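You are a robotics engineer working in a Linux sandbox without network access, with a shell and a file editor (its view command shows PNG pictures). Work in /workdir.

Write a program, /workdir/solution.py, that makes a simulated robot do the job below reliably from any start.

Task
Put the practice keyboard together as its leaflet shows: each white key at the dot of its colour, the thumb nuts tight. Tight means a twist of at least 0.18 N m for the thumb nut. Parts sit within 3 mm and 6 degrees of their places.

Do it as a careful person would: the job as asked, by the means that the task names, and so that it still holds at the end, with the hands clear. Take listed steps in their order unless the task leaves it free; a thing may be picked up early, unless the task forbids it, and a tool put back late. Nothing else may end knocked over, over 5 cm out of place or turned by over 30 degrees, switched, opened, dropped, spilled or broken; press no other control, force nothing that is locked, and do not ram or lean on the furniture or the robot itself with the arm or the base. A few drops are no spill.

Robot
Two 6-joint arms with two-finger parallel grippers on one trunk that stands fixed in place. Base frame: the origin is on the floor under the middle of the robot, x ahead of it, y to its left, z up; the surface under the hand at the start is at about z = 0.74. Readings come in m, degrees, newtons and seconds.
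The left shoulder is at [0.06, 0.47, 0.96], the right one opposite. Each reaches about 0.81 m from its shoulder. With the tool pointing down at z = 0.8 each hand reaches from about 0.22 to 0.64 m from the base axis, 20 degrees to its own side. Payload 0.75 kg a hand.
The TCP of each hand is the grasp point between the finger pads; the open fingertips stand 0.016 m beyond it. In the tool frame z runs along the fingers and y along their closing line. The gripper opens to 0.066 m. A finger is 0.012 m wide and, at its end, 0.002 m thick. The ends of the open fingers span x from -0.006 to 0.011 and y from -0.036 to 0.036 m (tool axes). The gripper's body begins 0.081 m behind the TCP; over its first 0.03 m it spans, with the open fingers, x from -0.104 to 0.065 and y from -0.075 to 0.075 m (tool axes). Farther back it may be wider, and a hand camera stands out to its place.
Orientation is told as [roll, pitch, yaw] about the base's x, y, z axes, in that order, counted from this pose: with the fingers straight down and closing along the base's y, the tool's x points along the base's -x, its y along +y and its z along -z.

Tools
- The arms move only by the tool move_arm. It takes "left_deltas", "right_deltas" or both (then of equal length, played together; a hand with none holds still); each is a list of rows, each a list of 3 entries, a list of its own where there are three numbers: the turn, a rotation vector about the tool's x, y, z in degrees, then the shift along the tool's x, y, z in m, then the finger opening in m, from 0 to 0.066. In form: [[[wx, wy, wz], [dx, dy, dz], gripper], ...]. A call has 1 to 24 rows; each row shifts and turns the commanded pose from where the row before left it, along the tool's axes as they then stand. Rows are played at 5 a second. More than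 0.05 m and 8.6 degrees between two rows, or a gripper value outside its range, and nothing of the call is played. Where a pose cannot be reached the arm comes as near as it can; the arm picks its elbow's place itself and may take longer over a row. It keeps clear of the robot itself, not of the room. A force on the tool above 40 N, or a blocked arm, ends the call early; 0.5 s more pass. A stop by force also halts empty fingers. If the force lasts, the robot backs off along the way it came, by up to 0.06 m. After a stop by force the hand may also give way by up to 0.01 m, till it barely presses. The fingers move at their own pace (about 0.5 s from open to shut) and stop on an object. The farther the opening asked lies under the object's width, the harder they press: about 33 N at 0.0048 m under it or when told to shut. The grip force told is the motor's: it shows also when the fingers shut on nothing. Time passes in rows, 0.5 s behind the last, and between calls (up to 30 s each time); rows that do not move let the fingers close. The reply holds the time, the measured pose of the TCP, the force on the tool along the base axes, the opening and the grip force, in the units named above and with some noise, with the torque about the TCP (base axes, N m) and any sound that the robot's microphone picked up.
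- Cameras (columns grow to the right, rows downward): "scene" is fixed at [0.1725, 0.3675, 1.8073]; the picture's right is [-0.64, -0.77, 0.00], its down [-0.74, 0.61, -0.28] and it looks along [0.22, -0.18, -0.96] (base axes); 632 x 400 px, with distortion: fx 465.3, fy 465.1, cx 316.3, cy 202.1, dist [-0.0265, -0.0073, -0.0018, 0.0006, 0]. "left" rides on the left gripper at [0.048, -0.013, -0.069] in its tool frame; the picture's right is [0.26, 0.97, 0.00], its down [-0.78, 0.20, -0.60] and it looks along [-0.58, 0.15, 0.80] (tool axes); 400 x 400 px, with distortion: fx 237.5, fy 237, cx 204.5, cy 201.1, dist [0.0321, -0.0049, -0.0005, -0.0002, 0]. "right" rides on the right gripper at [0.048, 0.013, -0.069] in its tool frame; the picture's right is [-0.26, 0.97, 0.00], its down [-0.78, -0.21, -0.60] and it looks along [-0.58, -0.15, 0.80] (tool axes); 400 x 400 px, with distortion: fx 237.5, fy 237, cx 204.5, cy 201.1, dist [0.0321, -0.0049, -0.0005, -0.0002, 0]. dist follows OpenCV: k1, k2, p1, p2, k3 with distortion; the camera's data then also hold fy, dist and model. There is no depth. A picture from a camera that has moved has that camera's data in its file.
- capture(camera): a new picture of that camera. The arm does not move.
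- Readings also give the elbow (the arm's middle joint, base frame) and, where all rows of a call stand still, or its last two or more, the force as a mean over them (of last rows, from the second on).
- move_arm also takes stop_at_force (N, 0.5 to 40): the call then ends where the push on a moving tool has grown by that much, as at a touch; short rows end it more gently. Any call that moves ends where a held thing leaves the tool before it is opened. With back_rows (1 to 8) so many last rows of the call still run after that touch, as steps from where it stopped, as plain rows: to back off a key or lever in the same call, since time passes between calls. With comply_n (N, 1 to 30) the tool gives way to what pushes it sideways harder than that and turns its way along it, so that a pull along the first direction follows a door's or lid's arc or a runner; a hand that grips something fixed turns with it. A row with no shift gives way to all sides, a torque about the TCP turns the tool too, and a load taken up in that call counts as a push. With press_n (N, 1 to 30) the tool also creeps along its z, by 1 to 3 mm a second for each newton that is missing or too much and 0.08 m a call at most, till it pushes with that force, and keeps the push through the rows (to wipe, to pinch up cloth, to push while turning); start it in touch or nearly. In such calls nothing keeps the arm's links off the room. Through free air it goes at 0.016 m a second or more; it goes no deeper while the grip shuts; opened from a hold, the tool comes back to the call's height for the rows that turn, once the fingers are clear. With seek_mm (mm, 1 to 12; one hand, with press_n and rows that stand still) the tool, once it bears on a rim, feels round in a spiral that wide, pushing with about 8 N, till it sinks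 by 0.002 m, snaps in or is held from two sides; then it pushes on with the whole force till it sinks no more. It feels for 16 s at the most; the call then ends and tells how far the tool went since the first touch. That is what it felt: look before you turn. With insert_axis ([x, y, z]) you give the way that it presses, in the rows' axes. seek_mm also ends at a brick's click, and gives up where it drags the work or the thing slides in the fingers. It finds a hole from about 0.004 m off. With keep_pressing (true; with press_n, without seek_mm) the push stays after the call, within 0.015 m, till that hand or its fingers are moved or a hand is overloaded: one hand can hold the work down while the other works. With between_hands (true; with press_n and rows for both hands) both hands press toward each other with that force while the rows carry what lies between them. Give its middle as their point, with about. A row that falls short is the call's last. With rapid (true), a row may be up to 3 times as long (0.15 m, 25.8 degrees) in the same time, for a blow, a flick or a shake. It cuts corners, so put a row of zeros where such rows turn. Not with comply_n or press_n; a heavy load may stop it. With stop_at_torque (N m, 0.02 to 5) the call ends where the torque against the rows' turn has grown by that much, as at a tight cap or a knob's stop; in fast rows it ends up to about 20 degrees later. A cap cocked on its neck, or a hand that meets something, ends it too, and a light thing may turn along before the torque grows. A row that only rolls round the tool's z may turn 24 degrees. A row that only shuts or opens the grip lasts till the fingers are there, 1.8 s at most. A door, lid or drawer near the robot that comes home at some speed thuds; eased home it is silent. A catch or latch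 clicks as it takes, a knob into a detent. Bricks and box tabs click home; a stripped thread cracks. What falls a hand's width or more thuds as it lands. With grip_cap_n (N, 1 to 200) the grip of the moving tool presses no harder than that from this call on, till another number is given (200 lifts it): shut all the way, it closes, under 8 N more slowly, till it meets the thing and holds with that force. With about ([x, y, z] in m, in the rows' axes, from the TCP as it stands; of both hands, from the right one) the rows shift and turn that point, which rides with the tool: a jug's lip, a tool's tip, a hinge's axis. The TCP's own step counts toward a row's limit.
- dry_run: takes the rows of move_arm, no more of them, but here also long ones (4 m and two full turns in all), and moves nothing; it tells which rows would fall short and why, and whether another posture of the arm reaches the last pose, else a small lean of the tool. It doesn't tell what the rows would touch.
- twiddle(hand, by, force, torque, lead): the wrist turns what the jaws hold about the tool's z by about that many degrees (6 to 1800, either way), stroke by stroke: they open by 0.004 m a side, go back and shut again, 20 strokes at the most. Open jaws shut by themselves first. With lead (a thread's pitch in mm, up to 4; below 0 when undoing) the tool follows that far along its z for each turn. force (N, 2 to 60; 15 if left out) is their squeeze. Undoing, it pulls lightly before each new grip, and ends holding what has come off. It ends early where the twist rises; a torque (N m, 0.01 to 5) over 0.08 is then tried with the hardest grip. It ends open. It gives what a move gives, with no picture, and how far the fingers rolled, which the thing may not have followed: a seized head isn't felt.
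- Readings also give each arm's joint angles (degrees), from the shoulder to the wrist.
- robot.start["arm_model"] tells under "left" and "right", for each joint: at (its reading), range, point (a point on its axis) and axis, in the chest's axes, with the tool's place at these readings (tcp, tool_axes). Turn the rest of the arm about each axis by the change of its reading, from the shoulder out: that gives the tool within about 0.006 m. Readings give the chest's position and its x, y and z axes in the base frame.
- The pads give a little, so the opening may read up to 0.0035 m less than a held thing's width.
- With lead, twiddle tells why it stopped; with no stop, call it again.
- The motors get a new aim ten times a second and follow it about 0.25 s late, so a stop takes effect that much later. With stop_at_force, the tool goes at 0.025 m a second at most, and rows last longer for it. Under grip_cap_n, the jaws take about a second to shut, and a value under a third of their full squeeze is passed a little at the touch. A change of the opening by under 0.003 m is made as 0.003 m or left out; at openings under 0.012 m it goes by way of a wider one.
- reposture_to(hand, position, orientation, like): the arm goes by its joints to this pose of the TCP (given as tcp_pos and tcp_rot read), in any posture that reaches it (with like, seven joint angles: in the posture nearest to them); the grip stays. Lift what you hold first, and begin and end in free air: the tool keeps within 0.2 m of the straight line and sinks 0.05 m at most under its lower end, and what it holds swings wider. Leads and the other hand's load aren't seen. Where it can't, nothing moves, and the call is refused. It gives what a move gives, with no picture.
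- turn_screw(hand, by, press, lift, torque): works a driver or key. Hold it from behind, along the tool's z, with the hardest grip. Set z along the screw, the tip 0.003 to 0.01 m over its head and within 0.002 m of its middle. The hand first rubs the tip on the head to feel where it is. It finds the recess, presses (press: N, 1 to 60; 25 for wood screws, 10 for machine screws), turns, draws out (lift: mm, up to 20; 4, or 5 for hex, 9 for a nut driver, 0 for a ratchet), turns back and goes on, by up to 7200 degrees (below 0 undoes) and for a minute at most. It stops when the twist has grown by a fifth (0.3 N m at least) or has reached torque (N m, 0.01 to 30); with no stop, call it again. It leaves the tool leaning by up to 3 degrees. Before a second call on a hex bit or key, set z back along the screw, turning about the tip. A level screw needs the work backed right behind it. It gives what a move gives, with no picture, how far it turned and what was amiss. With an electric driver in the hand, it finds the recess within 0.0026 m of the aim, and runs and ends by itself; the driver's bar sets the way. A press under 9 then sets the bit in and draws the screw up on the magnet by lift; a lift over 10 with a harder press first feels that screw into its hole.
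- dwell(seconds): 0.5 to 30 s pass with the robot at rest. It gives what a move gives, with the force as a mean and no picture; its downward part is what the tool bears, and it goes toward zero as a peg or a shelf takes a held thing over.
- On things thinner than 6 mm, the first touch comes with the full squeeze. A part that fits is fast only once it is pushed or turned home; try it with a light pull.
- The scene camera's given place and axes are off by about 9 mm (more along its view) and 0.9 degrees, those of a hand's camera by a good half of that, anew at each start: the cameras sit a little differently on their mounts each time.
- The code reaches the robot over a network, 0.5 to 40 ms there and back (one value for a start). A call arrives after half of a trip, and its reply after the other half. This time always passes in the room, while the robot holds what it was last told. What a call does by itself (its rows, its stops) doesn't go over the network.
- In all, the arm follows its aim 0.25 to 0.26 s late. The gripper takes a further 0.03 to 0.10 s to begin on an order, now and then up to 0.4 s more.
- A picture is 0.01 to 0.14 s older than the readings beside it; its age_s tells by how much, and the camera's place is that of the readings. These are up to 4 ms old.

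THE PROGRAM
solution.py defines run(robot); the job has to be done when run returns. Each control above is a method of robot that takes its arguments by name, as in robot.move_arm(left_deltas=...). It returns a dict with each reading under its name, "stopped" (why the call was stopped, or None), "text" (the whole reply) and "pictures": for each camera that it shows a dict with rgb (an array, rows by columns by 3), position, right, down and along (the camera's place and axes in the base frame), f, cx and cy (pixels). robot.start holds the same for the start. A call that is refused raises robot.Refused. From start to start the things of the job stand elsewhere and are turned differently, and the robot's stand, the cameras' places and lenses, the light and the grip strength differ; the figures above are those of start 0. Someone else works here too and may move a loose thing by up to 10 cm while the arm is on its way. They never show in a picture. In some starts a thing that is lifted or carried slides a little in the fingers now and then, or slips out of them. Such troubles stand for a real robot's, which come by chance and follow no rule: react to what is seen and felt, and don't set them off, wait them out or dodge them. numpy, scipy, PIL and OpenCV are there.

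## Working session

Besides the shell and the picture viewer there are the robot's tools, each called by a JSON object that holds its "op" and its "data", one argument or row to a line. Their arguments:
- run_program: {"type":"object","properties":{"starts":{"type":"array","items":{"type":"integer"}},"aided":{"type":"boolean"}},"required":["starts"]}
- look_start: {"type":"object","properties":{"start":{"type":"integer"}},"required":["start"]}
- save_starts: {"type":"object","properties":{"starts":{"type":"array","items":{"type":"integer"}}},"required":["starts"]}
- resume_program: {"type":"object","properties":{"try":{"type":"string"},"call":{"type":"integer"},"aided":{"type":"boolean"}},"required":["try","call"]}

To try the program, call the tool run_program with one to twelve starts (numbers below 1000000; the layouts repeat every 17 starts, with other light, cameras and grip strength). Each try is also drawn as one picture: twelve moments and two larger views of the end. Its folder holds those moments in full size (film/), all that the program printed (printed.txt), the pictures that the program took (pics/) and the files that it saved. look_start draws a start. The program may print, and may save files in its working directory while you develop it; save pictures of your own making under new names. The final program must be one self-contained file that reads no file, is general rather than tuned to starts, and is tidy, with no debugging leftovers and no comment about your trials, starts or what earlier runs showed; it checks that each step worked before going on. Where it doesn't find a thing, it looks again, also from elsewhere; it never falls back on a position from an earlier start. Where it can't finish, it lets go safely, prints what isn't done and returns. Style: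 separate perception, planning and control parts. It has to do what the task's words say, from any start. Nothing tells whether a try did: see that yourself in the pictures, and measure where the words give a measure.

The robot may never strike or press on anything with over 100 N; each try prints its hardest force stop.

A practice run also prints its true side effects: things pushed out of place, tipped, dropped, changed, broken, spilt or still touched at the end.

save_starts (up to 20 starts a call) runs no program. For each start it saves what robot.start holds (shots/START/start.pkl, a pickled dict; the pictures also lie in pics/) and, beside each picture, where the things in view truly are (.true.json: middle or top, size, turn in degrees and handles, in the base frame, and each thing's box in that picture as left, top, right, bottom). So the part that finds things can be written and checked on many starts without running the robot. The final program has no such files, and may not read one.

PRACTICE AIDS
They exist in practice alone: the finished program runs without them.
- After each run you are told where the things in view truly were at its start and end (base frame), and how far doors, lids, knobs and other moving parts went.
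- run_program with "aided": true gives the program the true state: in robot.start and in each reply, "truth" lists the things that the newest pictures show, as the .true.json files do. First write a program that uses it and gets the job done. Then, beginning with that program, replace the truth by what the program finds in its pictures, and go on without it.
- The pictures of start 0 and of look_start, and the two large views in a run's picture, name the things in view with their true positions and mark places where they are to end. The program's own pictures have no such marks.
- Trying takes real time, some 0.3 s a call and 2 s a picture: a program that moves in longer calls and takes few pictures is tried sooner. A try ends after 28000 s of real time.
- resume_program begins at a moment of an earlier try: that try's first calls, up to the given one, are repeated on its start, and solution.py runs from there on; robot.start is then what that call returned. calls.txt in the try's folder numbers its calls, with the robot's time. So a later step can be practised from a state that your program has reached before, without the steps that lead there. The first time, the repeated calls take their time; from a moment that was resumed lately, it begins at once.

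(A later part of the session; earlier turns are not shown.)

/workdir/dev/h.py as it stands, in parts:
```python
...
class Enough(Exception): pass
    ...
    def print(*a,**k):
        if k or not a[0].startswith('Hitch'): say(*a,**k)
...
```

View /workdir/runs/043_start717/film.png

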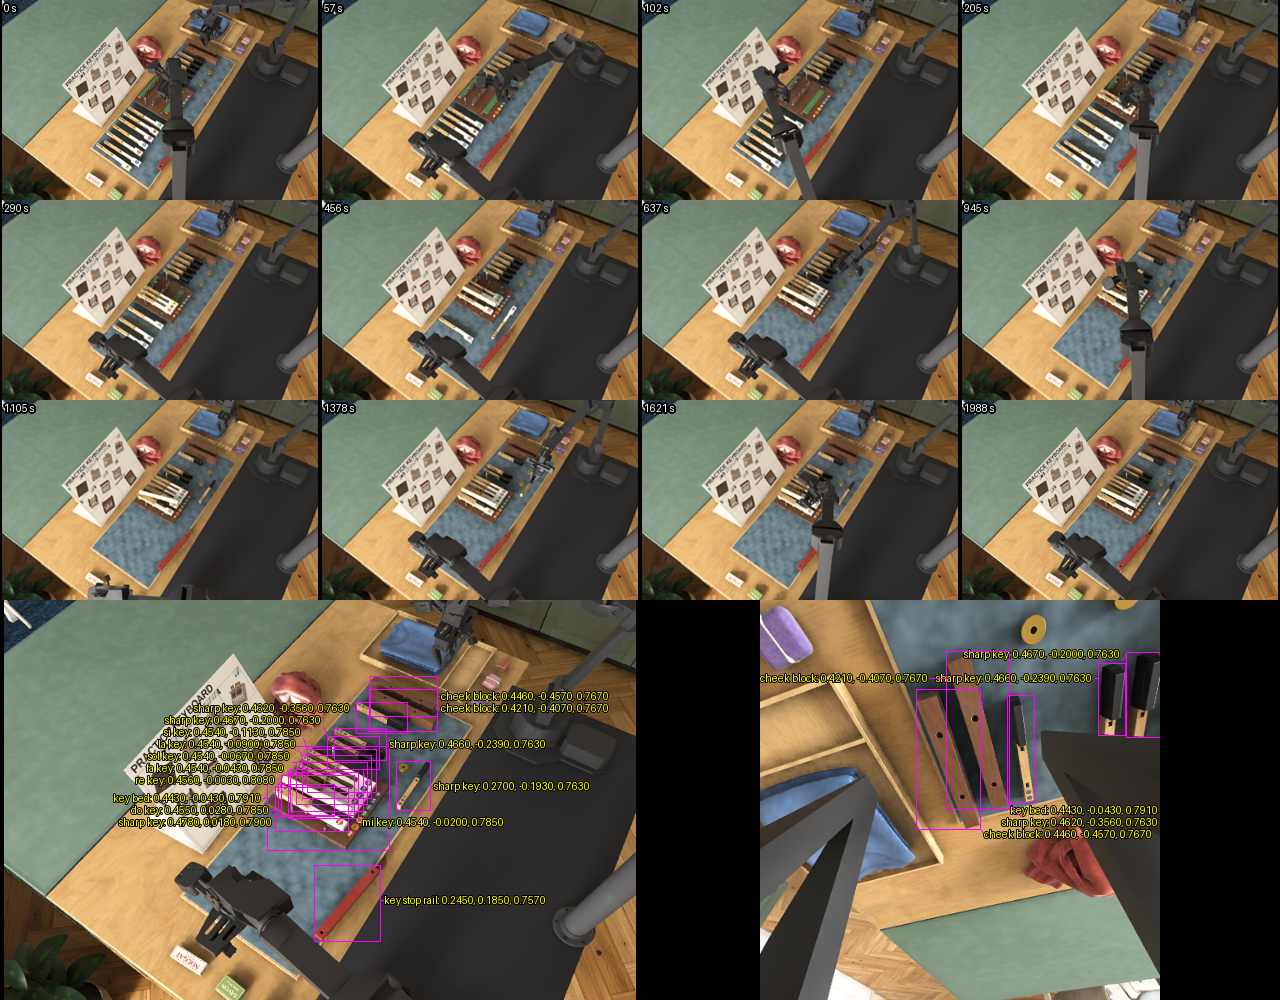

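```bash
cd /workdir; sed -n 2150,2940p solution.py | head -420
```

```text
# ======================================================================
# Control: looking around
# ======================================================================

class Trouble(Exception):
    """A step didn't work out as it should."""


class Lookout:
    """Takes the hands to where they are needed, one at a time, and keeps the bench up to date from their cameras."""

    def __init__(self, arms, bench):
        self.arms, self.bench = arms, bench

    def park(self, arm):
        if np.abs(arm.joints - arm.parked).max() > 8 * DEG:
            arm.travel(arm.parked, self.bench.level + HIGH_ENOUGH)

    def send(self, arm, joints):
        """Takes one arm to a posture, with the other out of its way."""
        for other in self.arms:
            if other is not arm:
                self.park(other)
        if joints is None or not arm.travel(joints, self.bench.level + HIGH_ENOUGH):
            raise Trouble(f"the {arm.side} arm did not get through")

    def look_at(self, arm, target, distances, used=()):
        """A view of a target from a good place; None if the arm has none, or has its hand full."""
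        directions = [unit(target - view.pose[:3, 3]) for view in used]
        joints, _ = best_vantage(arm.kinematics, arm.joints, np.array(target), self.bench.level, distances, directions)
        if joints is None or arm.held:
            return None
        arm.opening = WIDE_OPEN
        self.send(arm, joints)
        return arm.picture()

    def look_over(self, place, count, distance):
        """Up to so many views of a place from different sides, by the nearest empty hand that can take them."""
        views = []
        for arm in sorted(self.arms, key=lambda arm: np.linalg.norm(arm.kinematics.shoulder - place)):
            while len(views) < count and (view := self.look_at(arm, place, (distance, distance + 50), views)):
                views.append(view)
        return views

    def scan(self, arm, offset=0):
        """Views of the arm's half of the table."""
        side = np.sign(arm.kinematics.shoulder[1])
        rows = [(x, side * (y - offset), self.bench.level)
                for k, y in enumerate((560, 400, 230, 60)[int(side < 0):]) for x in (320, 510)[::(-1) ** k]]
        return [view for view in (self.look_at(arm, target, (270,)) for target in rows) if view]

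    def survey(self):
        """Finds the bed, learns each arm's errors from many looks at it, and finds the parts."""
        bench, views, locked = self.bench, [], []
        for arm in self.arms:
            views += self.scan(arm)
        for arm in self.arms[::-1]:
            views += self._study_bed(arm, views, locked)
        for view in views:
            view.pose = view.pose if view in locked else view.kinematics.camera(view.joints)
            view.hide_fingers(WIDE_OPEN, 9)
        bench.outline_mat(views)
        find_parts(views, bench)
        self._refine(views)
        find_parts(views, bench)

    def _first_lock(self, views):
        """One of these views that shows the bed well, set in the bed's world."""
        for view in sorted(views, key=lambda view: -surface_odds(view)[..., SURFACES.index("walnut")].sum())[:6]:
            view.hide_fingers(WIDE_OPEN, 16)
            bed = find_bed(view, self.bench.level)
            if bed:
                self.bench.bed = self.bench.bed or bed
                view.pose = self.bench.bed.pose @ inverse(bed.pose) @ view.pose
                return view
        return None

    def _study_bed(self, arm, earlier, locked):
        """Takes varied views of the bed and calibrates the arm on them. Adds those that show the bed to `locked`."""
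        bench, side = self.bench, np.sign(arm.kinematics.shoulder[1])
        for other in [None] + self.arms:
            if not bench.bed:
                self._first_lock(self.scan(other, 85) if other else earlier)
        if not bench.bed:
            raise Trouble("the key bed is nowhere to be seen")
        target = apply(bench.bed.pose, (-25, 0, BED_TOP))
        target[1] = side * max(side * target[1] + 25, -50)
        views = []
        for joints in varied_vantages(arm.kinematics, [target], bench.level, 8)[::-1 if arm.joints[5] > 0 else 1]:
            self.send(arm, joints)
            views.append(arm.picture())
        waiting = [view for view in views + earlier if view.kinematics is arm.kinematics]
        own = [self._first_lock(waiting)]
        if own[0] is None:
            raise Trouble(f"the {arm.side} camera does not find the key bed")
        waiting.remove(own[0])
        arm.gain /= colour_excess(own, bench.bed)
        calibrate(locked + own, [bench.bed])
        while waiting:
            view = min(waiting, key=lambda view: min(np.abs(view.joints - known.joints).sum() for known in own))
            waiting.remove(view)
            view.pose = arm.kinematics.camera(view.joints)
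            view.hide_fingers(WIDE_OPEN, 16)
            if lock(view, [bench.bed], 10 if len(own) < 4 else 5, 4) > LOCKED:
                own.append(view)
                if len(own) < 5:
                    calibrate(locked + own, [bench.bed])
        locked += own
        calibrate(locked, [bench.bed])
        arm.gain /= colour_excess(own, bench.bed)
        return views

    def _refine(self, views):
        """Calibrates once more, with the parts that lie flat on the mat as further landmarks."""
        bench = self.bench
        flat = [part for part in bench.loose if part.pose[2, 2] > 0.997
                and abs(apply(part.pose, part.shape.middle * (1, 0, 0))[2] - bench.level) < 4]
        for part in flat:
            middle = part.shape.middle * (1, 1, 0)
            part.pose = shift(*part.middle[:2], bench.level) @ turn_z(heading(part.pose)) @ shift(*-middle)
        landmarks = [bench.bed] + flat
        for reach in (6, 3):
            calibrate(views, landmarks, reach)
        for view in views:
            view.hide_fingers(WIDE_OPEN)

    def check_bed(self):
        """Finds out where the bed is now. Returns a view of it, or None."""
        for aside in (0, -90, 90):
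            for view in self.look_over(apply(self.bench.bed.pose, (-15, aside, KEY_SEAT)), 1, 270):
                found = follow_bed(view, self.bench)
                if found:
                    return view
        return None

    def check_place(self, place, again=True):
        """Looks closely at the loose parts around a place, and once more where that leaves a doubt."""
        views = self.look_over(np.r_[place[:2], min(place[2], self.bench.level + 40)], 3, 240)
        hints = review(views, self.bench)
        if again and hints:
            self.check_place(hints[0], again=False)

    def find_missing(self):
        """Searches the bed and the whole table for as long as a part is missing."""
        if self.bench.missing():
            self.check_place(self.bench.bed.middle)
        for offset, arm in itertools.product((85, 0), self.arms):
            if self.bench.missing():
                views = self.scan(arm, offset)
                hints = review(views, self.bench)
                for place in hints:
                    self.check_place(place, again=False)

    def astray(self, view):
        """The fitted parts that a view of the bed does not show in their seats."""
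        bench, found = self.bench, []
        for part in bench.fitted:
            seen = Part(part.name, part.pose)
            if clearest_views([view], seen, 1, least=0.4):
                rating = rate([view], seen, bench.apart_from(part), (7, 3),
                              resting([seen], 1.0, 0.8, lift=1.5, tilt=0.5))
                if rating < 0.3 or misfit(seen, part.pose) > 5:
                    found.append(part)
        return found

    def sight_part(self, arm, part):
        """Looks at a loose part from where the hand is. Returns whether it lies about where it was believed to."""
        view, others = arm.picture(), self.bench.apart_from(part)
        rating = rate_along([view], part, others)
        if turned_round([view], part, others):
            return False
        return rating > (0.22 if part.on_edge else 0.35 if self.bench.perched(part) else LIKELY[part.kind] - 0.04)

    def sight_offer(self, taker, giver):
        """Measures, from one hand, where the other holds its part."""
        view, part = taker.picture(), giver.held
        points = hand_points(round(giver.width))[0]
        fingers = points[:, 2] > -75
        for portion in (points[:, 2] < -60, fingers & (points[:, 1] > 0), fingers & (points[:, 1] < 0)):
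            view.blank(view.free, apply(giver.tool, points[portion]), 5)
        rating = rate_aloft(view, part, giver.tool)
        if rating < 0.3:
            raise Trouble(f"the {part.name} has slipped")

    def fit_load(self, arm, view, holds=()):
        """Tries ways in which the part may sit in the fingers, and keeps the best. Returns whether any of them fits."""
        part, pad, best = arm.held, shift(PAD_MIDDLE, 0, 10), (0.0, arm.hold)
        slides = [pad @ shift(x, 0, z) @ turn_y(pitch * DEG) @ inverse(pad) @ arm.hold
                  for x, z in ((0, 0), (0, 5), (7, 0), (-7, 0)) for pitch in (0, -6, 6, -13, 13, -21, 21)]
        for hold in [arm.hold, *holds, *slides[1:]]:
            part.pose = arm.tool @ hold
            support = fit_edges([view], [part], [in_hand(part, arm.tool, 1.5)], reaches=(12, 6, 3), spacing=4)[part]
            rating = support.rating + 0.06 * (hold is arm.hold)
            best = max(best, (rating, inverse(arm.tool) @ part.pose), key=lambda entry: entry[0])
            if rating > 0.76:
                break
        arm.hold = best[1]
        part.pose = arm.tool @ arm.hold
        return best[0] > 0.39

    def sight_load(self, arm, holds=()):
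        """Measures how the part sits in the fingers."""
        if not arm.holding or not self.fit_load(arm, arm.picture(), holds):
            raise Trouble(f"the {arm.held.name} has slipped")
        if arm.errand.final and arm.width > arm.errand.grasp.width + 1.2:
            raise Trouble(f"the {arm.held.name} sits askew in the fingers")

    def sight_bed(self, arm, first=False):
        """Measures where the hand and its load are over the bed."""
        part, bench = arm.held, self.bench
        if not arm.holding:
            raise Trouble(f"the {part.name} has slipped")
        view = arm.picture()
        if not self.fit_load(arm, view):
            raise Trouble(f"the {part.name} has slipped")
        if first:
            close_in(view, bench, [part])
            arm.trust(view)
        stand_ins, plays = ([], []) if part.kind in ("key", "sharp") else bench.stand_ins()
        landmarks, camera = [bench.bed] + stand_ins, slack(view, [part])
        freedoms = [camera, in_hand(part, arm.tool, 0.5), bench.sliding(stand_ins, 1.5 if first else 0.6)] + plays
        support = fit_edges([view], landmarks + [part], freedoms,
                            [] if stand_ins else bench.fitted, (5, 3), 6 if stand_ins else 4)
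        found = pooled([support[landmark] for landmark in landmarks])
        if found.share < (0.41 if first else 0.25):
            raise Trouble("the key bed is not where it was")
        arm.trust(view)
        arm.hold = inverse(arm.tool) @ part.pose

    def sight_seated(self, arm, part, seat):
        """Measures from two sides how far a part that was let go is off its seat; infinite if it isn't seen."""
        bench, middle, views, rated = self.bench, shift(*part.shape.middle), [arm.picture()], []
        views += filter(None, [self.look_at(arm, part.middle, (190, 230, 270), views)])
        stand_ins, plays = bench.stand_ins()
        fit_edges(views, [bench.bed] + stand_ins,
                  [slack(view) for view in views] + plays + [bench.sliding(stand_ins, 1.0)], [part], (8, 3), 7)
        for lift, pitch in ((0, 0), (5, 0), (11, 0), (18, 0), (9, 5), (9, -5), (25, 0), (25, 5), (20, -12)):
            part.pose = bench.bed.pose @ shift(z=lift) @ seat @ middle @ turn_y(pitch * DEG) @ inverse(middle)
            rating = rate(views, part, [bench.bed] + stand_ins, (6, 3), resting([part], 0.9, 0.7, lift=2.5, tilt=0.9))
            off = misfit(part, bench.bed.pose @ seat)
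            rated.append((rating - 0.006 * min(off, 8), off, part.pose))
            if rating > 0.6 and off < 1.8:
                break
        rating, off, part.pose = max(rated, key=lambda entry: entry[0])
        return off if rating > 0.4 and not turned_round(views, part, [bench.bed] + stand_ins) else np.inf

    def sight_nut(self, arm, nut, felt=False):
        """Measures where the hand is over a nut on its stud, and how high the nut is.

        Glare can hide most of a nut's outline, so less of it will do when the fingers have just felt the nut.
        """
        bench, view = self.bench, arm.picture()
        on_stud = inverse(bench.bed.pose) @ nut.pose
        close_in(view, bench)
        freedoms = [slack(view), bench.sliding([], 1.0), resting([nut], 0.3, 0.1, lift=2, tilt=0.3)]
        support = fit_edges([view], [bench.bed] + bench.fitted, freedoms, reaches=(9, 5, 3), spacing=6)
        seen = pooled(support.values()).share > 0.42 and support[nut].share > (0.15 if felt else 0.33)
        if seen:
            on_stud[2, 3] = nut.pose[2, 3] - bench.level
        nut.pose = bench.bed.pose @ on_stud
        if not seen:
            raise Trouble("the nut is not where it was")
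        arm.trust(view)


# ======================================================================
# Control: taking, setting down and fitting parts
# ======================================================================

class Lowering:
    """Brings the part in one hand down over its pins, first one pin and then the other."""

    def __init__(self, lookout, arm, step, goal):
        self.lookout, self.bench, self.arm, self.part = lookout, lookout.bench, arm, arm.held
        self.seat = inverse(self.bench.bed.pose) @ goal
        self.seat[2, 3] = step.seat[2, 3]
        camera = apply(self.seat @ inverse(arm.hold), arm.kinematics.mount[:3, 3])
        self.pins = np.array(sorted(step.pins, key=lambda pin: (-pin[2], np.linalg.norm(pin - camera))))
        self.span = self.pins[-1] - self.pins[0]
        self.radii = iter((1.0, 1.4, 1.9, 1.4, 2.4, 1.9))
        self.first_depth = 5.0 if self.part.kind in ("key", "sharp") else 7.0
        # Where both pins are equally high, the part is tilted so that it meets the second one later.
        rise = max(0.0, 1.2 * self.first_depth + self.span[2])
        self.tilt = np.cross(self.span, UP) * rise / max(self.span @ self.span, 1)

    def over(self, height, aside=(0, 0), swing=0.0, tilted=1.0):
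        """The tool pose that holds the first hole at a height over its pin, shifted aside or swung about the pin."""
        pivot = shift(*self.pins[0, :2], self.seat[2, 3])
        turn = pivot @ turn_z(swing) @ from_twist(np.r_[0, 0, 0, tilted * self.tilt]) @ inverse(pivot)
        return self.bench.bed.pose @ shift(*aside, height - self.seat[2, 3]) @ turn @ self.seat @ inverse(self.arm.hold)

    @property
    def holes(self):
        """Where the lower ends of the part's holes were last seen, in the bed's frame."""
        holes = self.pins * (1, 1, 0) + UP * self.seat[2, 3]
        return apply(inverse(self.bench.bed.pose) @ self.part.pose @ inverse(self.seat), holes)

    @property
    def height(self):
        return self.holes[0, 2]

    def depths(self):
        """Looks, and returns how deep each pin is in its hole; zero or less where it isn't in."""
        self.lookout.sight_bed(self.arm)
        offsets = self.pins - self.holes
        return offsets[:, 2] * (np.linalg.norm(offsets[:, :2], axis=1) < 4)

    def approach(self):
        arm, top = self.arm, self.pins[0, 2]
        self.lookout.send(arm, above(arm.kinematics, self.over(top), 38))
        self.lookout.sight_bed(arm, first=True)

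    def feel_for_hole(self, height, radii):
        """Circles the part on the pin that holds it up, and makes up for the arm giving way sideways as it presses."""
        aside = np.zeros(2)
        for radius in radii:
            miss = self.arm.miss(self.over(height))
            if miss[2] > -0.4 * self.first_depth:
                return
            aside = np.clip(aside + 0.8 * miss[:2], -4, 4)
            self.arm.steer([shift(*aside) @ self.over(height, radius * way) for _, way in circling(11)], True)

    def meet_first_pin(self):
        arm, top = self.arm, self.pins[0, 2]
        for radius in self.radii:
            arm.glide(self.over(top + 5 + 1.5 * arm.scatter))
            self.depths()
            way_there = [blend(arm.tool, self.over(top + 1), share) for share in np.linspace(0.25, 1, 6)]
            arm.steer(way_there + [self.over(top - depth) for depth in np.arange(self.first_depth + 1)], True)
            self.feel_for_hole(top - self.first_depth, (radius, radius + 0.7))
            if self.depths()[0] > 0.47 * self.first_depth:
                return
        raise Trouble(f"the {self.part.name} does not find its pin")

    def slide(self, end, tilted=1.0):
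        """Takes the part along its pins to a height, in short steps, and jiggles it past the step in a stud."""
        arm, height, binds = self.arm, self.height, 0
        while height != end:
            height = max(end, height - 9, SHANK_TOP - 6 if height > SHANK_TOP - 3 else end)
            arm.glide(self.over(height, tilted=tilted), 3, touching=True)
            if arm.held_up(self.over(height, tilted=tilted)):
                if self.part.kind not in ("cheek", "rail"):
                    return
                binds += 1
                self.depths()
                if binds > 8:
                    raise Trouble(f"the {self.part.name} binds on its pin")
                height = self.height
                self.jiggle(height, tilted, binds)
                self.depths()

    def jiggle(self, height, tilted, attempt):
        """Rubs the part to and fro over whatever holds it up, with a growing push; each time in another way."""
        swing = (-0.5, 0, 0.5)[attempt % 3] * DEG
        self.arm.steer([self.over(height - 4 * share, (1.8 + 1.5 * share) * sway, swing * (share < 0.9), tilted)
                        for share, sway in crisscross(23, attempt)], True)

    def meet_second_pin(self, lowest):
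        arm, (first, second) = self.arm, self.pins[:, 2]
        start, end = min(first - self.first_depth + 0.5, second + 3), max(lowest, second - 9)
        clear_of_neighbour = 0.6 * DEG * (self.part.kind == "key")
        for radius in (0.7, 1.4, 2.2, 3.0) + (4.0,) * (self.part.kind == "rail"):
            if abs(self.height - start) > 2.5:
                self.slide(start)
            reach = radius / np.linalg.norm(self.span[:2]) + 0.15 * DEG
            swings = [(share, clear_of_neighbour * share + reach * sway[1]) for share, sway in wiggle(22)]
            arm.steer([self.over(start + (end - start) * share, (0, 0), swing, 1 - share)
                       for share, swing in swings], True)
            if self.depths().min() > 2.6:
                return
        raise Trouble(f"the {self.part.name} does not go down")

    def lowest(self):
        """The lowest height to which the hand can take the part and still open."""
        heights = self.seat[2, 3] + np.arange(0.5, 17)
        rooms = [hand_room(self.over(height, tilted=0), self.arm.width + 5, self.bench.apart_from(self.part))
                 for height in heights]
        return max([heights[0]] + [height + 1 for height, clear in zip(heights, rooms) if clear < 0.7])


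class Fitter:
    """The hands' skills."""

    def __init__(self, lookout):
        self.lookout, self.bench = lookout, lookout.bench

    def widest_opening(self, tool, width, part):
        """The opening that leaves the fingers most room between a part and its neighbours."""
        def leeway(gap):
            outside = hand_room(tool, width + 2 * gap, others, lambda points: self.bench.floor(points) - 5)
            return min(gap, outside)

        others = self.bench.apart_from(part)
        return width + 2 * max((9, 7, 5, 4, 3), key=leeway)

    def close_on(self, move, tool, wider=0.0):
        """Shuts the fingers, which are about at a tool pose, on a part. Returns by how much they missed that pose."""
        arm = move.arm
        arm.grip(0)
        if not (-18 if move.part.on_edge else -4.5) < arm.width - move.grasp.width < 6 + wider:
            raise Trouble(f"the fingers did not close on the {move.part.name}")
        missed = from_twist(to_twist(inverse(arm.tool) @ tool) * (1, 0, 1, 0, 1, 0))
        arm.held, arm.hold, arm.errand = move.part, missed @ inverse(move.grasp.tool), move
        return missed

    def lift_load(self, arm, height, step=12.0):
        """Lifts a held part, off the bed in short, circling steps. One that sticks there is put back and let go."""
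        part, start, up = arm.held, arm.tool, 0
        outline = apply(start @ arm.hold, part.shape.edge_point[::3])
        while up < STUD_TOP and room(outline + UP * up, [self.bench.bed]) < 2:
            tools = [shift(*0.6 * sway, up + 8 * share) @ start for share, sway in circling(5)]
            if not arm.steer(tools, True):
                break
            if arm.miss(tools[-1])[2] > 8 + 2 * arm.scatter:
                arm.glide(start, 4, touching=True)
                self.let_go(arm)
                raise Trouble(f"the {part.name} sticks on its pins")
            up += 8
        arm.lift(height - up, step)
```

```bash
cd /workdir; sed -n 2570,2940p solution.py
```

```text
    def take(self, move):
        """Picks a loose part up."""
        arm, part, grasp = move.arm, move.part, move.grasp
        part.pose = min((part.pose @ turn for turn in symmetries(part.name)),
                        key=lambda like: np.abs(like - move.start).sum())
        grip = inverse(part.pose) @ move.start @ grasp.tool
        near, others, arm.opening = backed_off(part.pose @ grip, 36), self.bench.apart_from(part), WIDE_OPEN
        height = next((up for up in (14, 28, 42) if hand_room(shift(z=up) @ near, WIDE_OPEN, others) > 5), 56)
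        self.lookout.send(arm, above(arm.kinematics, near, height))
        if not self.lookout.sight_part(arm, part):
            raise Trouble(f"the {part.name} is not where it was")
        tool = part.pose @ grip
        wider = 10 * np.abs(grip - grasp.tool)[:3, 1].max()
        arm.grip(self.widest_opening(tool, grasp.width + wider, part))
        if not (arm.glide(backed_off(tool, 26)) and arm.settle(tool, 1.7, 6)):
            raise Trouble(f"the fingers do not get down to the {part.name}")
        missed = self.close_on(move, tool, wider)
        if part.on_edge:
            arm.lift(45)
            return
        holds = [missed @ blend(inverse(grasp.tool), inverse(grip), share) for share in (1, 0.5)]
        if not self.lookout.fit_load(arm, arm.picture(), holds):
            arm.held = None
            raise Trouble(f"the {part.name} is not where it was")
        self.lift_load(arm, 45)
        self.lookout.sight_load(arm, holds)

    def hand_over(self, offer, onward):
        """Passes the held part to the other hand."""
        giver, taker, part = offer.arm, onward.arm, offer.part
        self.lookout.send(giver, giver.kinematics.joints(offer.goal @ inverse(giver.hold)))
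        self.lookout.sight_load(giver)
        taker.opening = WIDE_OPEN
        near = taker.kinematics.joints(part.pose @ onward.grasp.tool @ shift(z=-55))
        if near is None or not taker.travel(near, part.middle[2] + 20):
            raise Trouble(f"the {taker.side} hand does not get to the {part.name}")
        self.lookout.sight_offer(taker, giver)
        tool = part.pose @ onward.grasp.tool
        taker.opening = onward.grasp.width + 20
        if not (taker.settle(tool @ shift(z=-26), 3) and taker.settle(tool, 1.7)):
            raise Trouble(f"the {taker.side} hand does not get to the {part.name}")
        self.close_on(onward._replace(start=onward.goal), tool)
        giver.held = None
        giver.grip(offer.grasp.width + 20)
        giver.glide(giver.tool @ shift(z=-60))

    def let_go(self, arm):
        """Opens the fingers just enough, and takes the hand up."""
        part, arm.held = arm.held, None
        part.pose = arm.tool @ arm.hold
        arm.grip(self.widest_opening(arm.tool, arm.width, part))
        arm.glide(shift(z=22) @ arm.tool, 6)
        arm.lift(25)
        arm.grip(WIDE_OPEN)

    def put_down(self, move):
        """Lays the held part down."""
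        arm, part = move.arm, move.part
        self.lookout.send(arm, above(arm.kinematics, move.goal @ move.grasp.tool, 45))
        seen = self.lookout.fit_load(arm, arm.picture())
        tool = move.goal @ inverse(arm.hold)
        clear = hand_room(tool, arm.width, self.bench.apart_from(part), self.bench.floor)
        if seen and arm.solve(tool) is not None and clear > -3:
            arm.descend(tool, 7)
        else:
            arm.descend(move.goal @ move.grasp.tool, 35)
        self.let_go(arm)
        rest, level = lying(part.shape, quarter_turns(move.goal)), Part(part.name, move.goal).lowest
        place = shift(*part.middle[:2], level) @ turn_z(heading(part.pose))
        part.pose = place @ shift(*-apply(rest, part.shape.middle)[:2]) @ rest

    def shove(self, move):
        """Pushes a loose part along with the shut fingers, but not against anything that holds it."""
        arm, tool = move.arm, move.start @ move.grasp.tool
        arm.opening = 0
        self.lookout.send(arm, above(arm.kinematics, tool, 40))
        arm.descend(tool, 21)
        for share in np.linspace(0.2, 1, 5):
            if arm.near(tool, 4, 1.5):
                tool = blend(move.start, move.goal, share) @ move.grasp.tool
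                arm.glide(tool, 4, touching=True)
        arm.lift(45)
        self.lookout.check_place(move.part.middle)

    def press(self, arm, part, tool, rise):
        """Pushes a part that stands `rise` too high down with the shut fingers, at the place where they held it."""
        tip = apply(inverse(part.pose) @ tool, (PAD_MIDDLE, 0, FINGER[0, 0]))
        top = 60 - min(part.shape.cast(np.array([tip[0], 0, 60]), -UP[None])[0][0], 60)
        tool = shift(z=top - tip[2]) @ tool
        arm.opening = 0
        self.lookout.send(arm, above(arm.kinematics, tool, 25))
        arm.glide(shift(z=6) @ tool)
        for depth in np.arange(-2, rise + 2, 4):
            arm.steer([shift(*0.8 * sway, -depth - 4 * share) @ tool for share, sway in circling(8)], True)
            if arm.miss(shift(z=-depth - 4) @ tool)[2] < -7:
                break
        arm.lift(45)
        arm.grip(WIDE_OPEN)

    def seat(self, move, step):
        """Lowers the held part on to its pins, lets it go and sees that it is home."""
        arm, part = move.arm, move.part
        lowering = Lowering(self.lookout, arm, step, move.goal)
        lowering.approach()
        lowering.meet_first_pin()
        lowering.meet_second_pin(lowering.lowest())
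        lowering.slide(lowering.lowest(), tilted=0)
        tool = lowering.over(lowering.lowest(), tilted=0)
        self.let_go(arm)
        for presses_left in (2, 1, 0):
            off = self.lookout.sight_seated(arm, part, lowering.seat)
            if off < (2.0 if presses_left else 2.8):
                return
            if off > 20 or not presses_left:
                raise Trouble(f"the {part.name} is not in its seat")
            self.press(arm, part, tool, off)

    def start_nut(self, move, step):
        """Slips the held nut over its stud, down to the start of the thread, and lets it go."""
        lowering = Lowering(self.lookout, move.arm, step, move.goal)
        lowering.approach()
        depth = 0.0
        while depth < 6:
            lowering.meet_first_pin()
            lowering.slide(step.seat[2, 3] + THREAD_LENGTH)
            depth = lowering.depths()[0]
        self.let_go(move.arm)
        self.bench.turns[id(step)] = 0.0

    def back_off(self, arm):
        """Takes a hand up from whatever it was doing, with its part if it still has one."""
        if arm.held and not arm.holding:
            arm.held.pose = arm.tool @ arm.hold
            self.bench.loose = [part for part in self.bench.loose if part is not arm.held]
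            arm.held = None
        if not arm.held and arm.opening < arm.width + 1 < WIDE_OPEN:
            arm.grip(arm.width + 8)
        height = np.clip(self.bench.level + HIGH_ENOUGH + 30 - arm.tool[2, 3], 0, 75)
        if arm.held:
            self.lift_load(arm, height, 6)
        else:
            arm.lift(height, 6)


class Screwing:
    """Runs a thumb nut down its stud stroke by stroke, and tightens it."""

    # Twists in N m: one that a running nut doesn't take, and one that is over 0.18 beyond the doubt of a reading.
    STIFF, TIGHT = 0.12, 0.22
    BACKLASH = 2 * DEG

    def __init__(self, lookout, nut, step):
        self.lookout, self.bench, self.nut, self.step = lookout, lookout.bench, nut, step
        self.plan = best_stroke(lookout.arms, self.bench, step)
        if not self.plan:
            raise Trouble("no hand can turn the nut")
        self.arm, self.angle, self.running = self.plan.arm, self.plan.first, []

    @property
    def gap(self):
        """How high the nut was last seen over the rail."""
        return (inverse(self.bench.bed.pose @ self.step.seat) @ self.nut.pose)[2, 3]

    @property
    def turns_left(self):
        """How many more turns the nut needs at least. A leaning hand feels false twists, so the turns are counted."""
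        return THREAD_LENGTH / THREAD_PITCH - self.bench.turns[id(self.step)]

    def count(self, angle):
        self.bench.turns[id(self.step)] += angle / (2 * np.pi)

    def at(self, angle, lift=0.0):
        return self.bench.bed.pose @ self.step.seat @ shift(z=self.gap + lift) @ turn_z(angle) @ self.plan.grasp.tool

    def turn(self, to, gripping):
        """Takes the hand round the stud."""
        angles = np.linspace(self.angle, to, int(abs(to - self.angle) / (8.1 * DEG)) + 2)[1:]
        self.angle, self.arm.opening = to, 0 if gripping else self.plan.grasp.width + 14
        if not self.arm.steer([self.at(angle, -0.7 * gripping) for angle in angles], gripping):
            raise Trouble("the hand does not get round the nut")

    def drive(self, by):
        """Turns the nut clockwise. Returns the twist on it: what is read beyond the wrist's own friction there."""
        start = self.angle
        self.turn(max(start - by, self.plan.last), gripping=True)
        if abs(self.arm.width - self.plan.grasp.width) > 4:
            raise Trouble("the fingers have lost the nut")
        self.count(start - self.angle)
        reading = self.arm.twist / -self.plan.grasp.tool[2, 2]
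        friction = [0.05] + [read for angle, read in self.running if abs(angle - self.angle) < 40 * DEG]
        twist = reading - np.median(friction) if self.turns_left < 1 else 0.0
        if twist < self.STIFF and by > 10 * DEG:
            self.running.append((self.angle, reading))
        return twist

    def stroke(self, stiff):
        """Grips the nut, turns it as far as the arm goes or till it holds, and goes back. Returns the greatest twist.

        Pads that slip round a tight nut catch on its ribs, so a stiff nut is felt in short steps from rib to rib.
        """
        twists, steps_left = [], 8
        while steps_left and self.angle > self.plan.last + 3 * DEG:
            feeling = bool(twists) and (stiff or max(twists) > self.STIFF)
            twists.append(self.drive((4.3 if feeling else 22 if stiff else 37) * DEG))
            steps_left -= feeling
            if feeling and np.linalg.norm(self.arm.miss(self.at(self.angle))[:2]) > 3.5:
                break
        self.count(-self.BACKLASH)
        self.turn(self.plan.first, gripping=False)
        return max(twists)

    def tighten(self):
        """Returns once the nut is down and has twice held against enough twist."""
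        arm, held, idle, twist = self.arm, [], 0.0, 0.0
        arm.opening = self.plan.grasp.width + 14
        self.lookout.send(arm, above(arm.kinematics, self.at(self.angle), 28))
        self.lookout.sight_nut(arm, self.nut)
        mark = self.gap
        while len(held) < 2 or self.turns_left > -0.05 or self.gap > 0.7 * THREAD_LENGTH:
            if idle > 3:
                raise Trouble("the nut does not go down tight")
            if not (arm.near(self.at(self.angle), 1.8) or arm.settle(self.at(self.angle), 1.8)):
                raise Trouble("the fingers do not get down to the nut")
            twist = self.stroke(stiff=twist > self.STIFF)
            if twist > self.TIGHT:
                held.append(twist)
            elif twist < self.STIFF:
                held = []
            self.lookout.sight_nut(arm, self.nut, felt=True)
            idle += (self.plan.first - self.plan.last) / (2 * np.pi)
            if self.gap < mark - THREAD_PITCH / 3:
                mark, idle = self.gap, 0.0
        print(f"A nut holds against {max(held):.2f} N m, and is seen {abs(self.gap):.1f} mm from its place.")
        arm.lift(40)


# ======================================================================
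# The job
# ======================================================================

class Assembly:
    """Goes through the leaflet's steps, and sorts out what goes wrong on the way."""

    MOST_MOVES = {"fit": 14, "tighten": 12}

    def __init__(self, robot):
        self.arms, self.bench = [Arm(robot, side) for side in ("left", "right")], Bench()
        self.lookout = Lookout(self.arms, self.bench)
        self.fitter = Fitter(self.lookout)
        self.hitches = (Trouble, robot.Refused, cv2.error, ValueError)
        self.move, self.failed_takes, self.unseated = None, [], []

    def left_to_do(self):
        """The tasks that are still open, in their order: (verb, step)."""
        bench = self.bench
        slack_nuts = [step for part, step in zip(bench.fitted, STEPS) if part.kind == "nut" and part not in bench.tight]
        return [("tighten", step) for step in slack_nuts] + [("fit", step) for step in STEPS[len(bench.fitted):]]

    def attempt(self, action, *arguments):
        """Returns whether an action went through."""
        try:
            action(*arguments)
            return True
        except self.hitches as hitch:
            print(f"Hitch: {hitch}.")
            return False

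    def fit(self, step):
        """Makes one move toward fitting a step's part: to its seat, to a better place, upright, or clear of another."""
        arms, bench, fitter = self.arms, self.bench, self.fitter
        for part in bench.named(step.name):
            if in_seat(part, bench.bed.pose @ step.seat):
                bench.take_as_fitted(part, step)
                return
        move, onward = next_moves(arms, bench, step)
        if not move or sum(np.linalg.norm(place - move.part.middle) < 15 for place in self.failed_takes) > 1:
            self.loosen([move.part] if move else bench.named(step.name))
            return
        self.move = move
        self.failed_takes.append(move.part.middle)
        fitter.take(move)
        self.failed_takes = []
        if onward:
            fitter.hand_over(move, onward)
        if not move.final:
            fitter.put_down(onward or move)
            if move.part.kind == "nut":
                self.lookout.check_place(move.part.middle)
            return
        (fitter.start_nut if step.name == "nut" else fitter.seat)(move, step)
        bench.take_as_fitted(move.part, step)

    def loosen(self, parts):
        """Pushes one of some parts that can't be taken as they lie."""
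        self.move, self.failed_takes = shoving_move(self.arms, self.bench, parts), []
        if not self.move:
            raise Trouble("no hand can get at the next part")
        self.fitter.shove(self.move)

    def tighten(self, step):
        nut = next(part for part, its_step in zip(self.bench.fitted, STEPS) if its_step is step)
        Screwing(self.lookout, nut, step).tighten()
        self.bench.tight.append(nut)

    def check_bed(self):
        """Finds the bed again, and takes back the last step if its part isn't where it was put."""
        bench, view = self.bench, self.lookout.check_bed()
        if not view:
            raise Trouble("the key bed is nowhere to be seen")
        if bench.fitted and bench.fitted[-1] not in bench.tight and bench.fitted[-1] in self.lookout.astray(view):
            bench.loose.append(bench.fitted.pop())
            self.lookout.check_place(bench.loose[-1].middle)

    def unload(self, arm):
        if arm.holding:
            self.fitter.put_down(unloading_move(arm, self.bench))

    def recover(self, step):
        """Frees the hands after a hitch, and finds out how things stand."""
        for arm in self.arms:
            self.attempt(self.fitter.back_off, arm)
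        self.attempt(self.check_bed)
        for arm in self.arms:
            if not self.attempt(self.unload, arm):
                self.attempt(self.fitter.back_off, arm)
        if self.move:
            self.move.arm.mishaps[id(self.move.grasp)] += 1
        for part in [self.move.part] if self.move else self.bench.named(step.name)[-1:]:
            self.attempt(self.lookout.check_place, part.middle)
        self.attempt(self.lookout.find_missing)

    def work(self):
        """Works through the tasks. A nut that won't go tight is passed over; a part that won't fit ends the work."""
        moves = collections.Counter()
        self.attempt(self.lookout.find_missing)
        while tasks := [(verb, step) for verb, step in self.left_to_do()
                        if moves[verb, id(step)] <= self.MOST_MOVES[verb]]:
            (verb, step), self.move = tasks[0], None
            moves[verb, id(step)] += 1
            if moves["fit", id(step)] > self.MOST_MOVES["fit"]:
                return
            action = self.fit if verb == "fit" else self.tighten
            if any(arm.held for arm in self.arms) or not self.attempt(action, step):
                self.recover(step)

    def inspect(self):
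        """A last look at the keyboard, from well above it."""
        view = self.lookout.check_bed()
        self.unseated = self.lookout.astray(view) if view else []

    def clear_hands(self):
        for arm in self.arms:
            self.attempt(self.unload, arm)
            self.attempt(self.lookout.park, arm)

    def report(self):
        tasks = [f"seat the {part.name}" for part in self.unseated]
        tasks += [f"{verb} the {step.name}" for verb, step in self.left_to_do()]
        print(f"Not done: {', '.join(tasks)}." if tasks else "The keyboard is put together, and both nuts are tight.")


def run(robot):
    job = Assembly(robot)
    if job.attempt(job.lookout.survey) or job.attempt(job.lookout.survey):
        job.work()
        job.attempt(job.inspect)
    job.clear_hands()
    job.report()
```

```bash
cd /workdir; cat dev/pp.py; awk '$4=="capture"{printf "%s:%d ", $1, $2}' runs/043_start717/calls.txt | fold -w 200; ls runs/043_start717/film
```

```text
"""pp.py RUN cols zoom name...: sheet of a run's own pictures -> pics/p.png"""
import cv2,sys,glob,numpy as np
run,cols,z=sys.argv[1],int(sys.argv[2]),float(sys.argv[3]);ims=[]
for n in sys.argv[4:]:
    f=glob.glob('/workdir/runs/%s/pics/%03d_[lr]*.png'%(run,int(n)))[0];im=cv2.resize(cv2.imread(f),None,fx=z,fy=z,interpolation=cv2.INTER_AREA if z<1 else cv2.INTER_CUBIC)
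    cv2.putText(im,n,(4,16),0,.55,(0,255,255),2);ims.append(im)
ims+=[ims[0]*0]*(-len(ims)%cols)
cv2.imwrite('/workdir/pics/p.png',np.vstack([np.hstack(ims[i:i+cols]) for i in range(0,len(ims),cols)]))
4:8 6:11 8:13 10:15 12:17 14:20 16:22 18:24 21:30 23:32 25:34 27:37 29:40 31:43 33:50 35:54 37:57 39:60 41:62 43:67 45:70 47:72 51:89 53:91 55:96 57:99 59:101 61:104 63:107 65:109 67:140 72:145 74:147
 76:150 78:152 80:156 82:161 89:169 91:171 93:175 98:180 100:182 102:184 104:188 106:192 108:198 115:206 117:209 119:214 124:219 126:221 128:226 137:242 142:248 144:249 147:260 149:263 151:267 153:272
 160:280 162:282 167:297 172:302 174:304 176:307 178:312 180:315 182:321 188:328 190:330 193:338 198:343 200:345 202:350 211:366 217:372 219:374 222:385 224:389 226:392 228:398 231:405 238:413 240:415
 245:432 250:437 252:439 254:443 263:460 268:465 270:467 273:477 275:482 278:488 280:493 287:501 289:503 293:516 297:526 300:540 302:543 304:545 307:557 312:563 314:565 316:570 325:587 330:592 332:594
 335:605 337:609 339:612 341:617 348:626 350:628 352:632 357:638 359:640 361:643 363:648 365:651 367:656 373:663 375:665 377:668 381:688 383:691 385:693 387:703 389:706 391:712 394:728 396:730 398:734
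 401:743 406:748 408:750 410:753 412:757 416:767 418:769 422:778 424:784 427:791 430:798 433:805 439:821 442:837 450:848 452:851 454:853 456:858 458:860 460:864 463:877 465:881 467:883 470:900 475:912
 478:926 480:930 482:932 484:942 486:945 488:950 490:964 496:971 501:978 503:980 505:985 507:989 509:994 516:1003 518:1005 523:1017 526:1032 528:1035 530:1038 532:1046 534:1049 536:1053 539:1068 541:1
070 543:1074 546:1087 548:1090 550:1093 552:1105 554:1107 556:1109 558:1112 560:1114 562:1116 564:1118 566:1120 568:1130 570:1133 572:1136 575:1148 577:1151 579:1153 581:1156 583:1159 585:1161 588:117
7 590:1180 592:1183 594:1195 596:1198 598:1200 600:1202 602:1204 604:1206 606:1209 608:1211 610:1222 612:1225 614:1229 617:1241 619:1243 621:1246 623:1248 625:1251 627:1255 629:1264 634:1269 636:1271 
639:1282 641:1286 645:1295 647:1296 651:1305 653:1307 657:1316 659:1317 663:1326 665:1327 669:1337 671:1338 675:1347 681:1363 684:1378 692:1388 694:1391 696:1393 698:1397 700:1400 702:1403 705:1417 70
7:1421 709:1423 712:1441 717:1453 720:1467 722:1470 724:1473 726:1482 728:1485 730:1489 732:1503 737:1515 740:1529 742:1532 744:1535 746:1544 748:1547 750:1551 764:1584 766:1586 768:1589 770:1600 772:
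1602 774:1605 776:1621 780:1630 783:1644 785:1648 787:1650 789:1659 791:1662 793:1666 796:1681 801:1694 804:1708 806:1711 808:1713 810:1723 812:1726 814:1730 826:1765 828:1767 830:1770 832:1780 834:17
83 836:1786 838:1801 842:1811 845:1826 847:1829 849:1831 851:1841 853:1843 855:1847 858:1862 863:1874 866:1887 868:1891 870:1893 872:1903 874:1906 876:1909 890:1942 892:1944 894:1947 896:1957 898:1959
 900:1962 903:1977 00_0s.png
01_57s.png
02_102s.png
03_205s.png
04_290s.png
05_456s.png
06_637s.png
07_945s.png
08_1105s.png
09_1378s.png
10_1621s.png
11_1988s.png
```

```bash
cd /workdir; ls runs/043_start717/pics | grep png | sed -n '180,240p' | tr '\n' ' '; python3 dev/pp.py 043_start717 5 0.8 407 409 411 413 417 419 423 425 428 431 434 440 443 451 453 455 457 459 461 464
```

```text
578_left.png 580_left.png 582_left.png 585_left.png 587_left.png 590_right.png 592_right.png 594_right.png 597_left.png 599_left.png 601_left.png 604_left.png 606_left.png 608_left.png 610_left.png 612_left.png 614_left.png 616_left.png 618_left.png 620_left.png 622_left.png 624_left.png 627_right.png 629_right.png 631_right.png 633_right.png 635_right.png 637_right.png 641_left.png 643_left.png 645_left.png 647_left.png 649_left.png 651_left.png 653_left.png 655_left.png 657_left.png 659_left.png 661_left.png 663_left.png 665_left.png 667_left.png 671_right.png 673_right.png 675_right.png 677_right.png 679_right.png 681_right.png 683_right.png 688_right.png 690_right.png 693_right.png 695_right.png 699_right.png 701_right.png 706_right.png 708_right.png 712_right.png 714_right.png 718_right.png 720_right.png Traceback (most recent call last):
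  File "/workdir/dev/pp.py", line 5, in <module>
    f=glob.glob('/workdir/runs/%s/pics/%03d_[lr]*.png'%(run,int(n)))[0];im=cv2.resize(cv2.imread(f),None,fx=z,fy=z,interpolation=cv2.INTER_AREA if z<1 else cv2.INTER_CUBIC)
      ~~~~~~~~~~~~~~~~~~~~~~~~~~~~~~~~~~~~~~~~~~~~~~~~~~~~~~~~~~~~~~^^^
IndexError: list index out of range
```

View /workdir/pics/p.png

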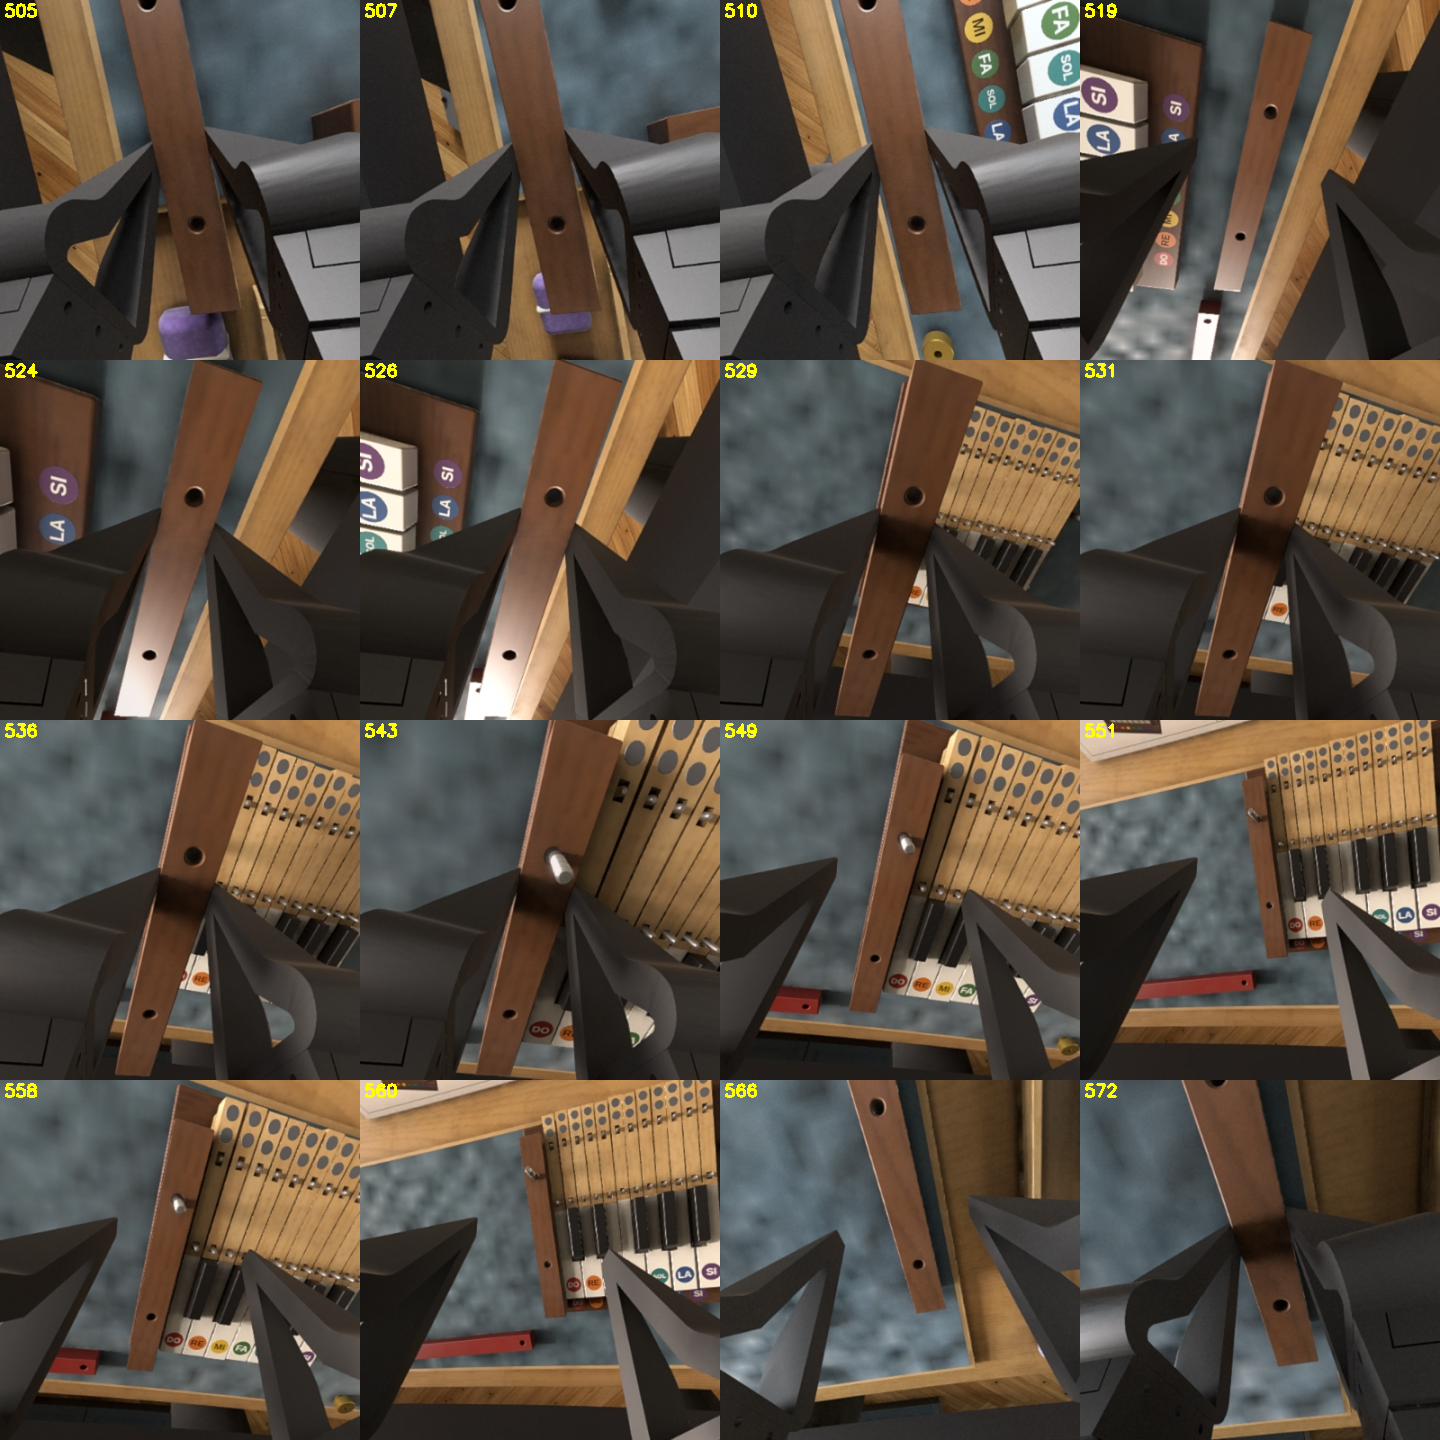

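```bash
cd /workdir; cat > dev/pc.py <<'E'
"""pc.py RUN cols zoom first_call last_call [step]: sheet of a run's pictures by CALL number -> pics/p.png"""
import cv2,sys,glob,re,numpy as np
run,cols,z,a,b=sys.argv[1],int(sys.argv[2]),float(sys.argv[3]),int(sys.argv[4]),int(sys.argv[5]);st=int(sys.argv[6]) if len(sys.argv)>6 else 1
caps=[(int(l.split()[0]),float(l.split()[1])) for l in open('/workdir/runs/%s/calls.txt'%run) if 'capture' in l]
fs=sorted((f for f in glob.glob('/workdir/runs/%s/pics/*.png'%run) if not f.split('/')[-1].startswith('000')),key=lambda f:int(f.split('/')[-1].split('_')[0]))
print(len(caps),len(fs));ims=[]
for (c,t),f in [(x,f) for x,f in zip(caps,fs) if a<=x[0]<=b][::st]:
    im=cv2.resize(cv2.imread(f),None,fx=z,fy=z,interpolation=cv2.INTER_AREA if z<1 else cv2.INTER_CUBIC)
    cv2.putText(im,'%d %s %ds'%(c,f.split('_')[-1][0],t),(4,16),0,.5,(0,255,255),2);ims.append(im)
ims+=[ims[0]*0]*(-len(ims)%cols)
cv2.imwrite('/workdir/pics/p.png',np.vstack([np.hstack(ims[i:i+cols]) for i in range(0,len(ims),cols)]))
E
python3 dev/pc.py 043_start717 5 0.75 400 470
```

```text
318 318
```

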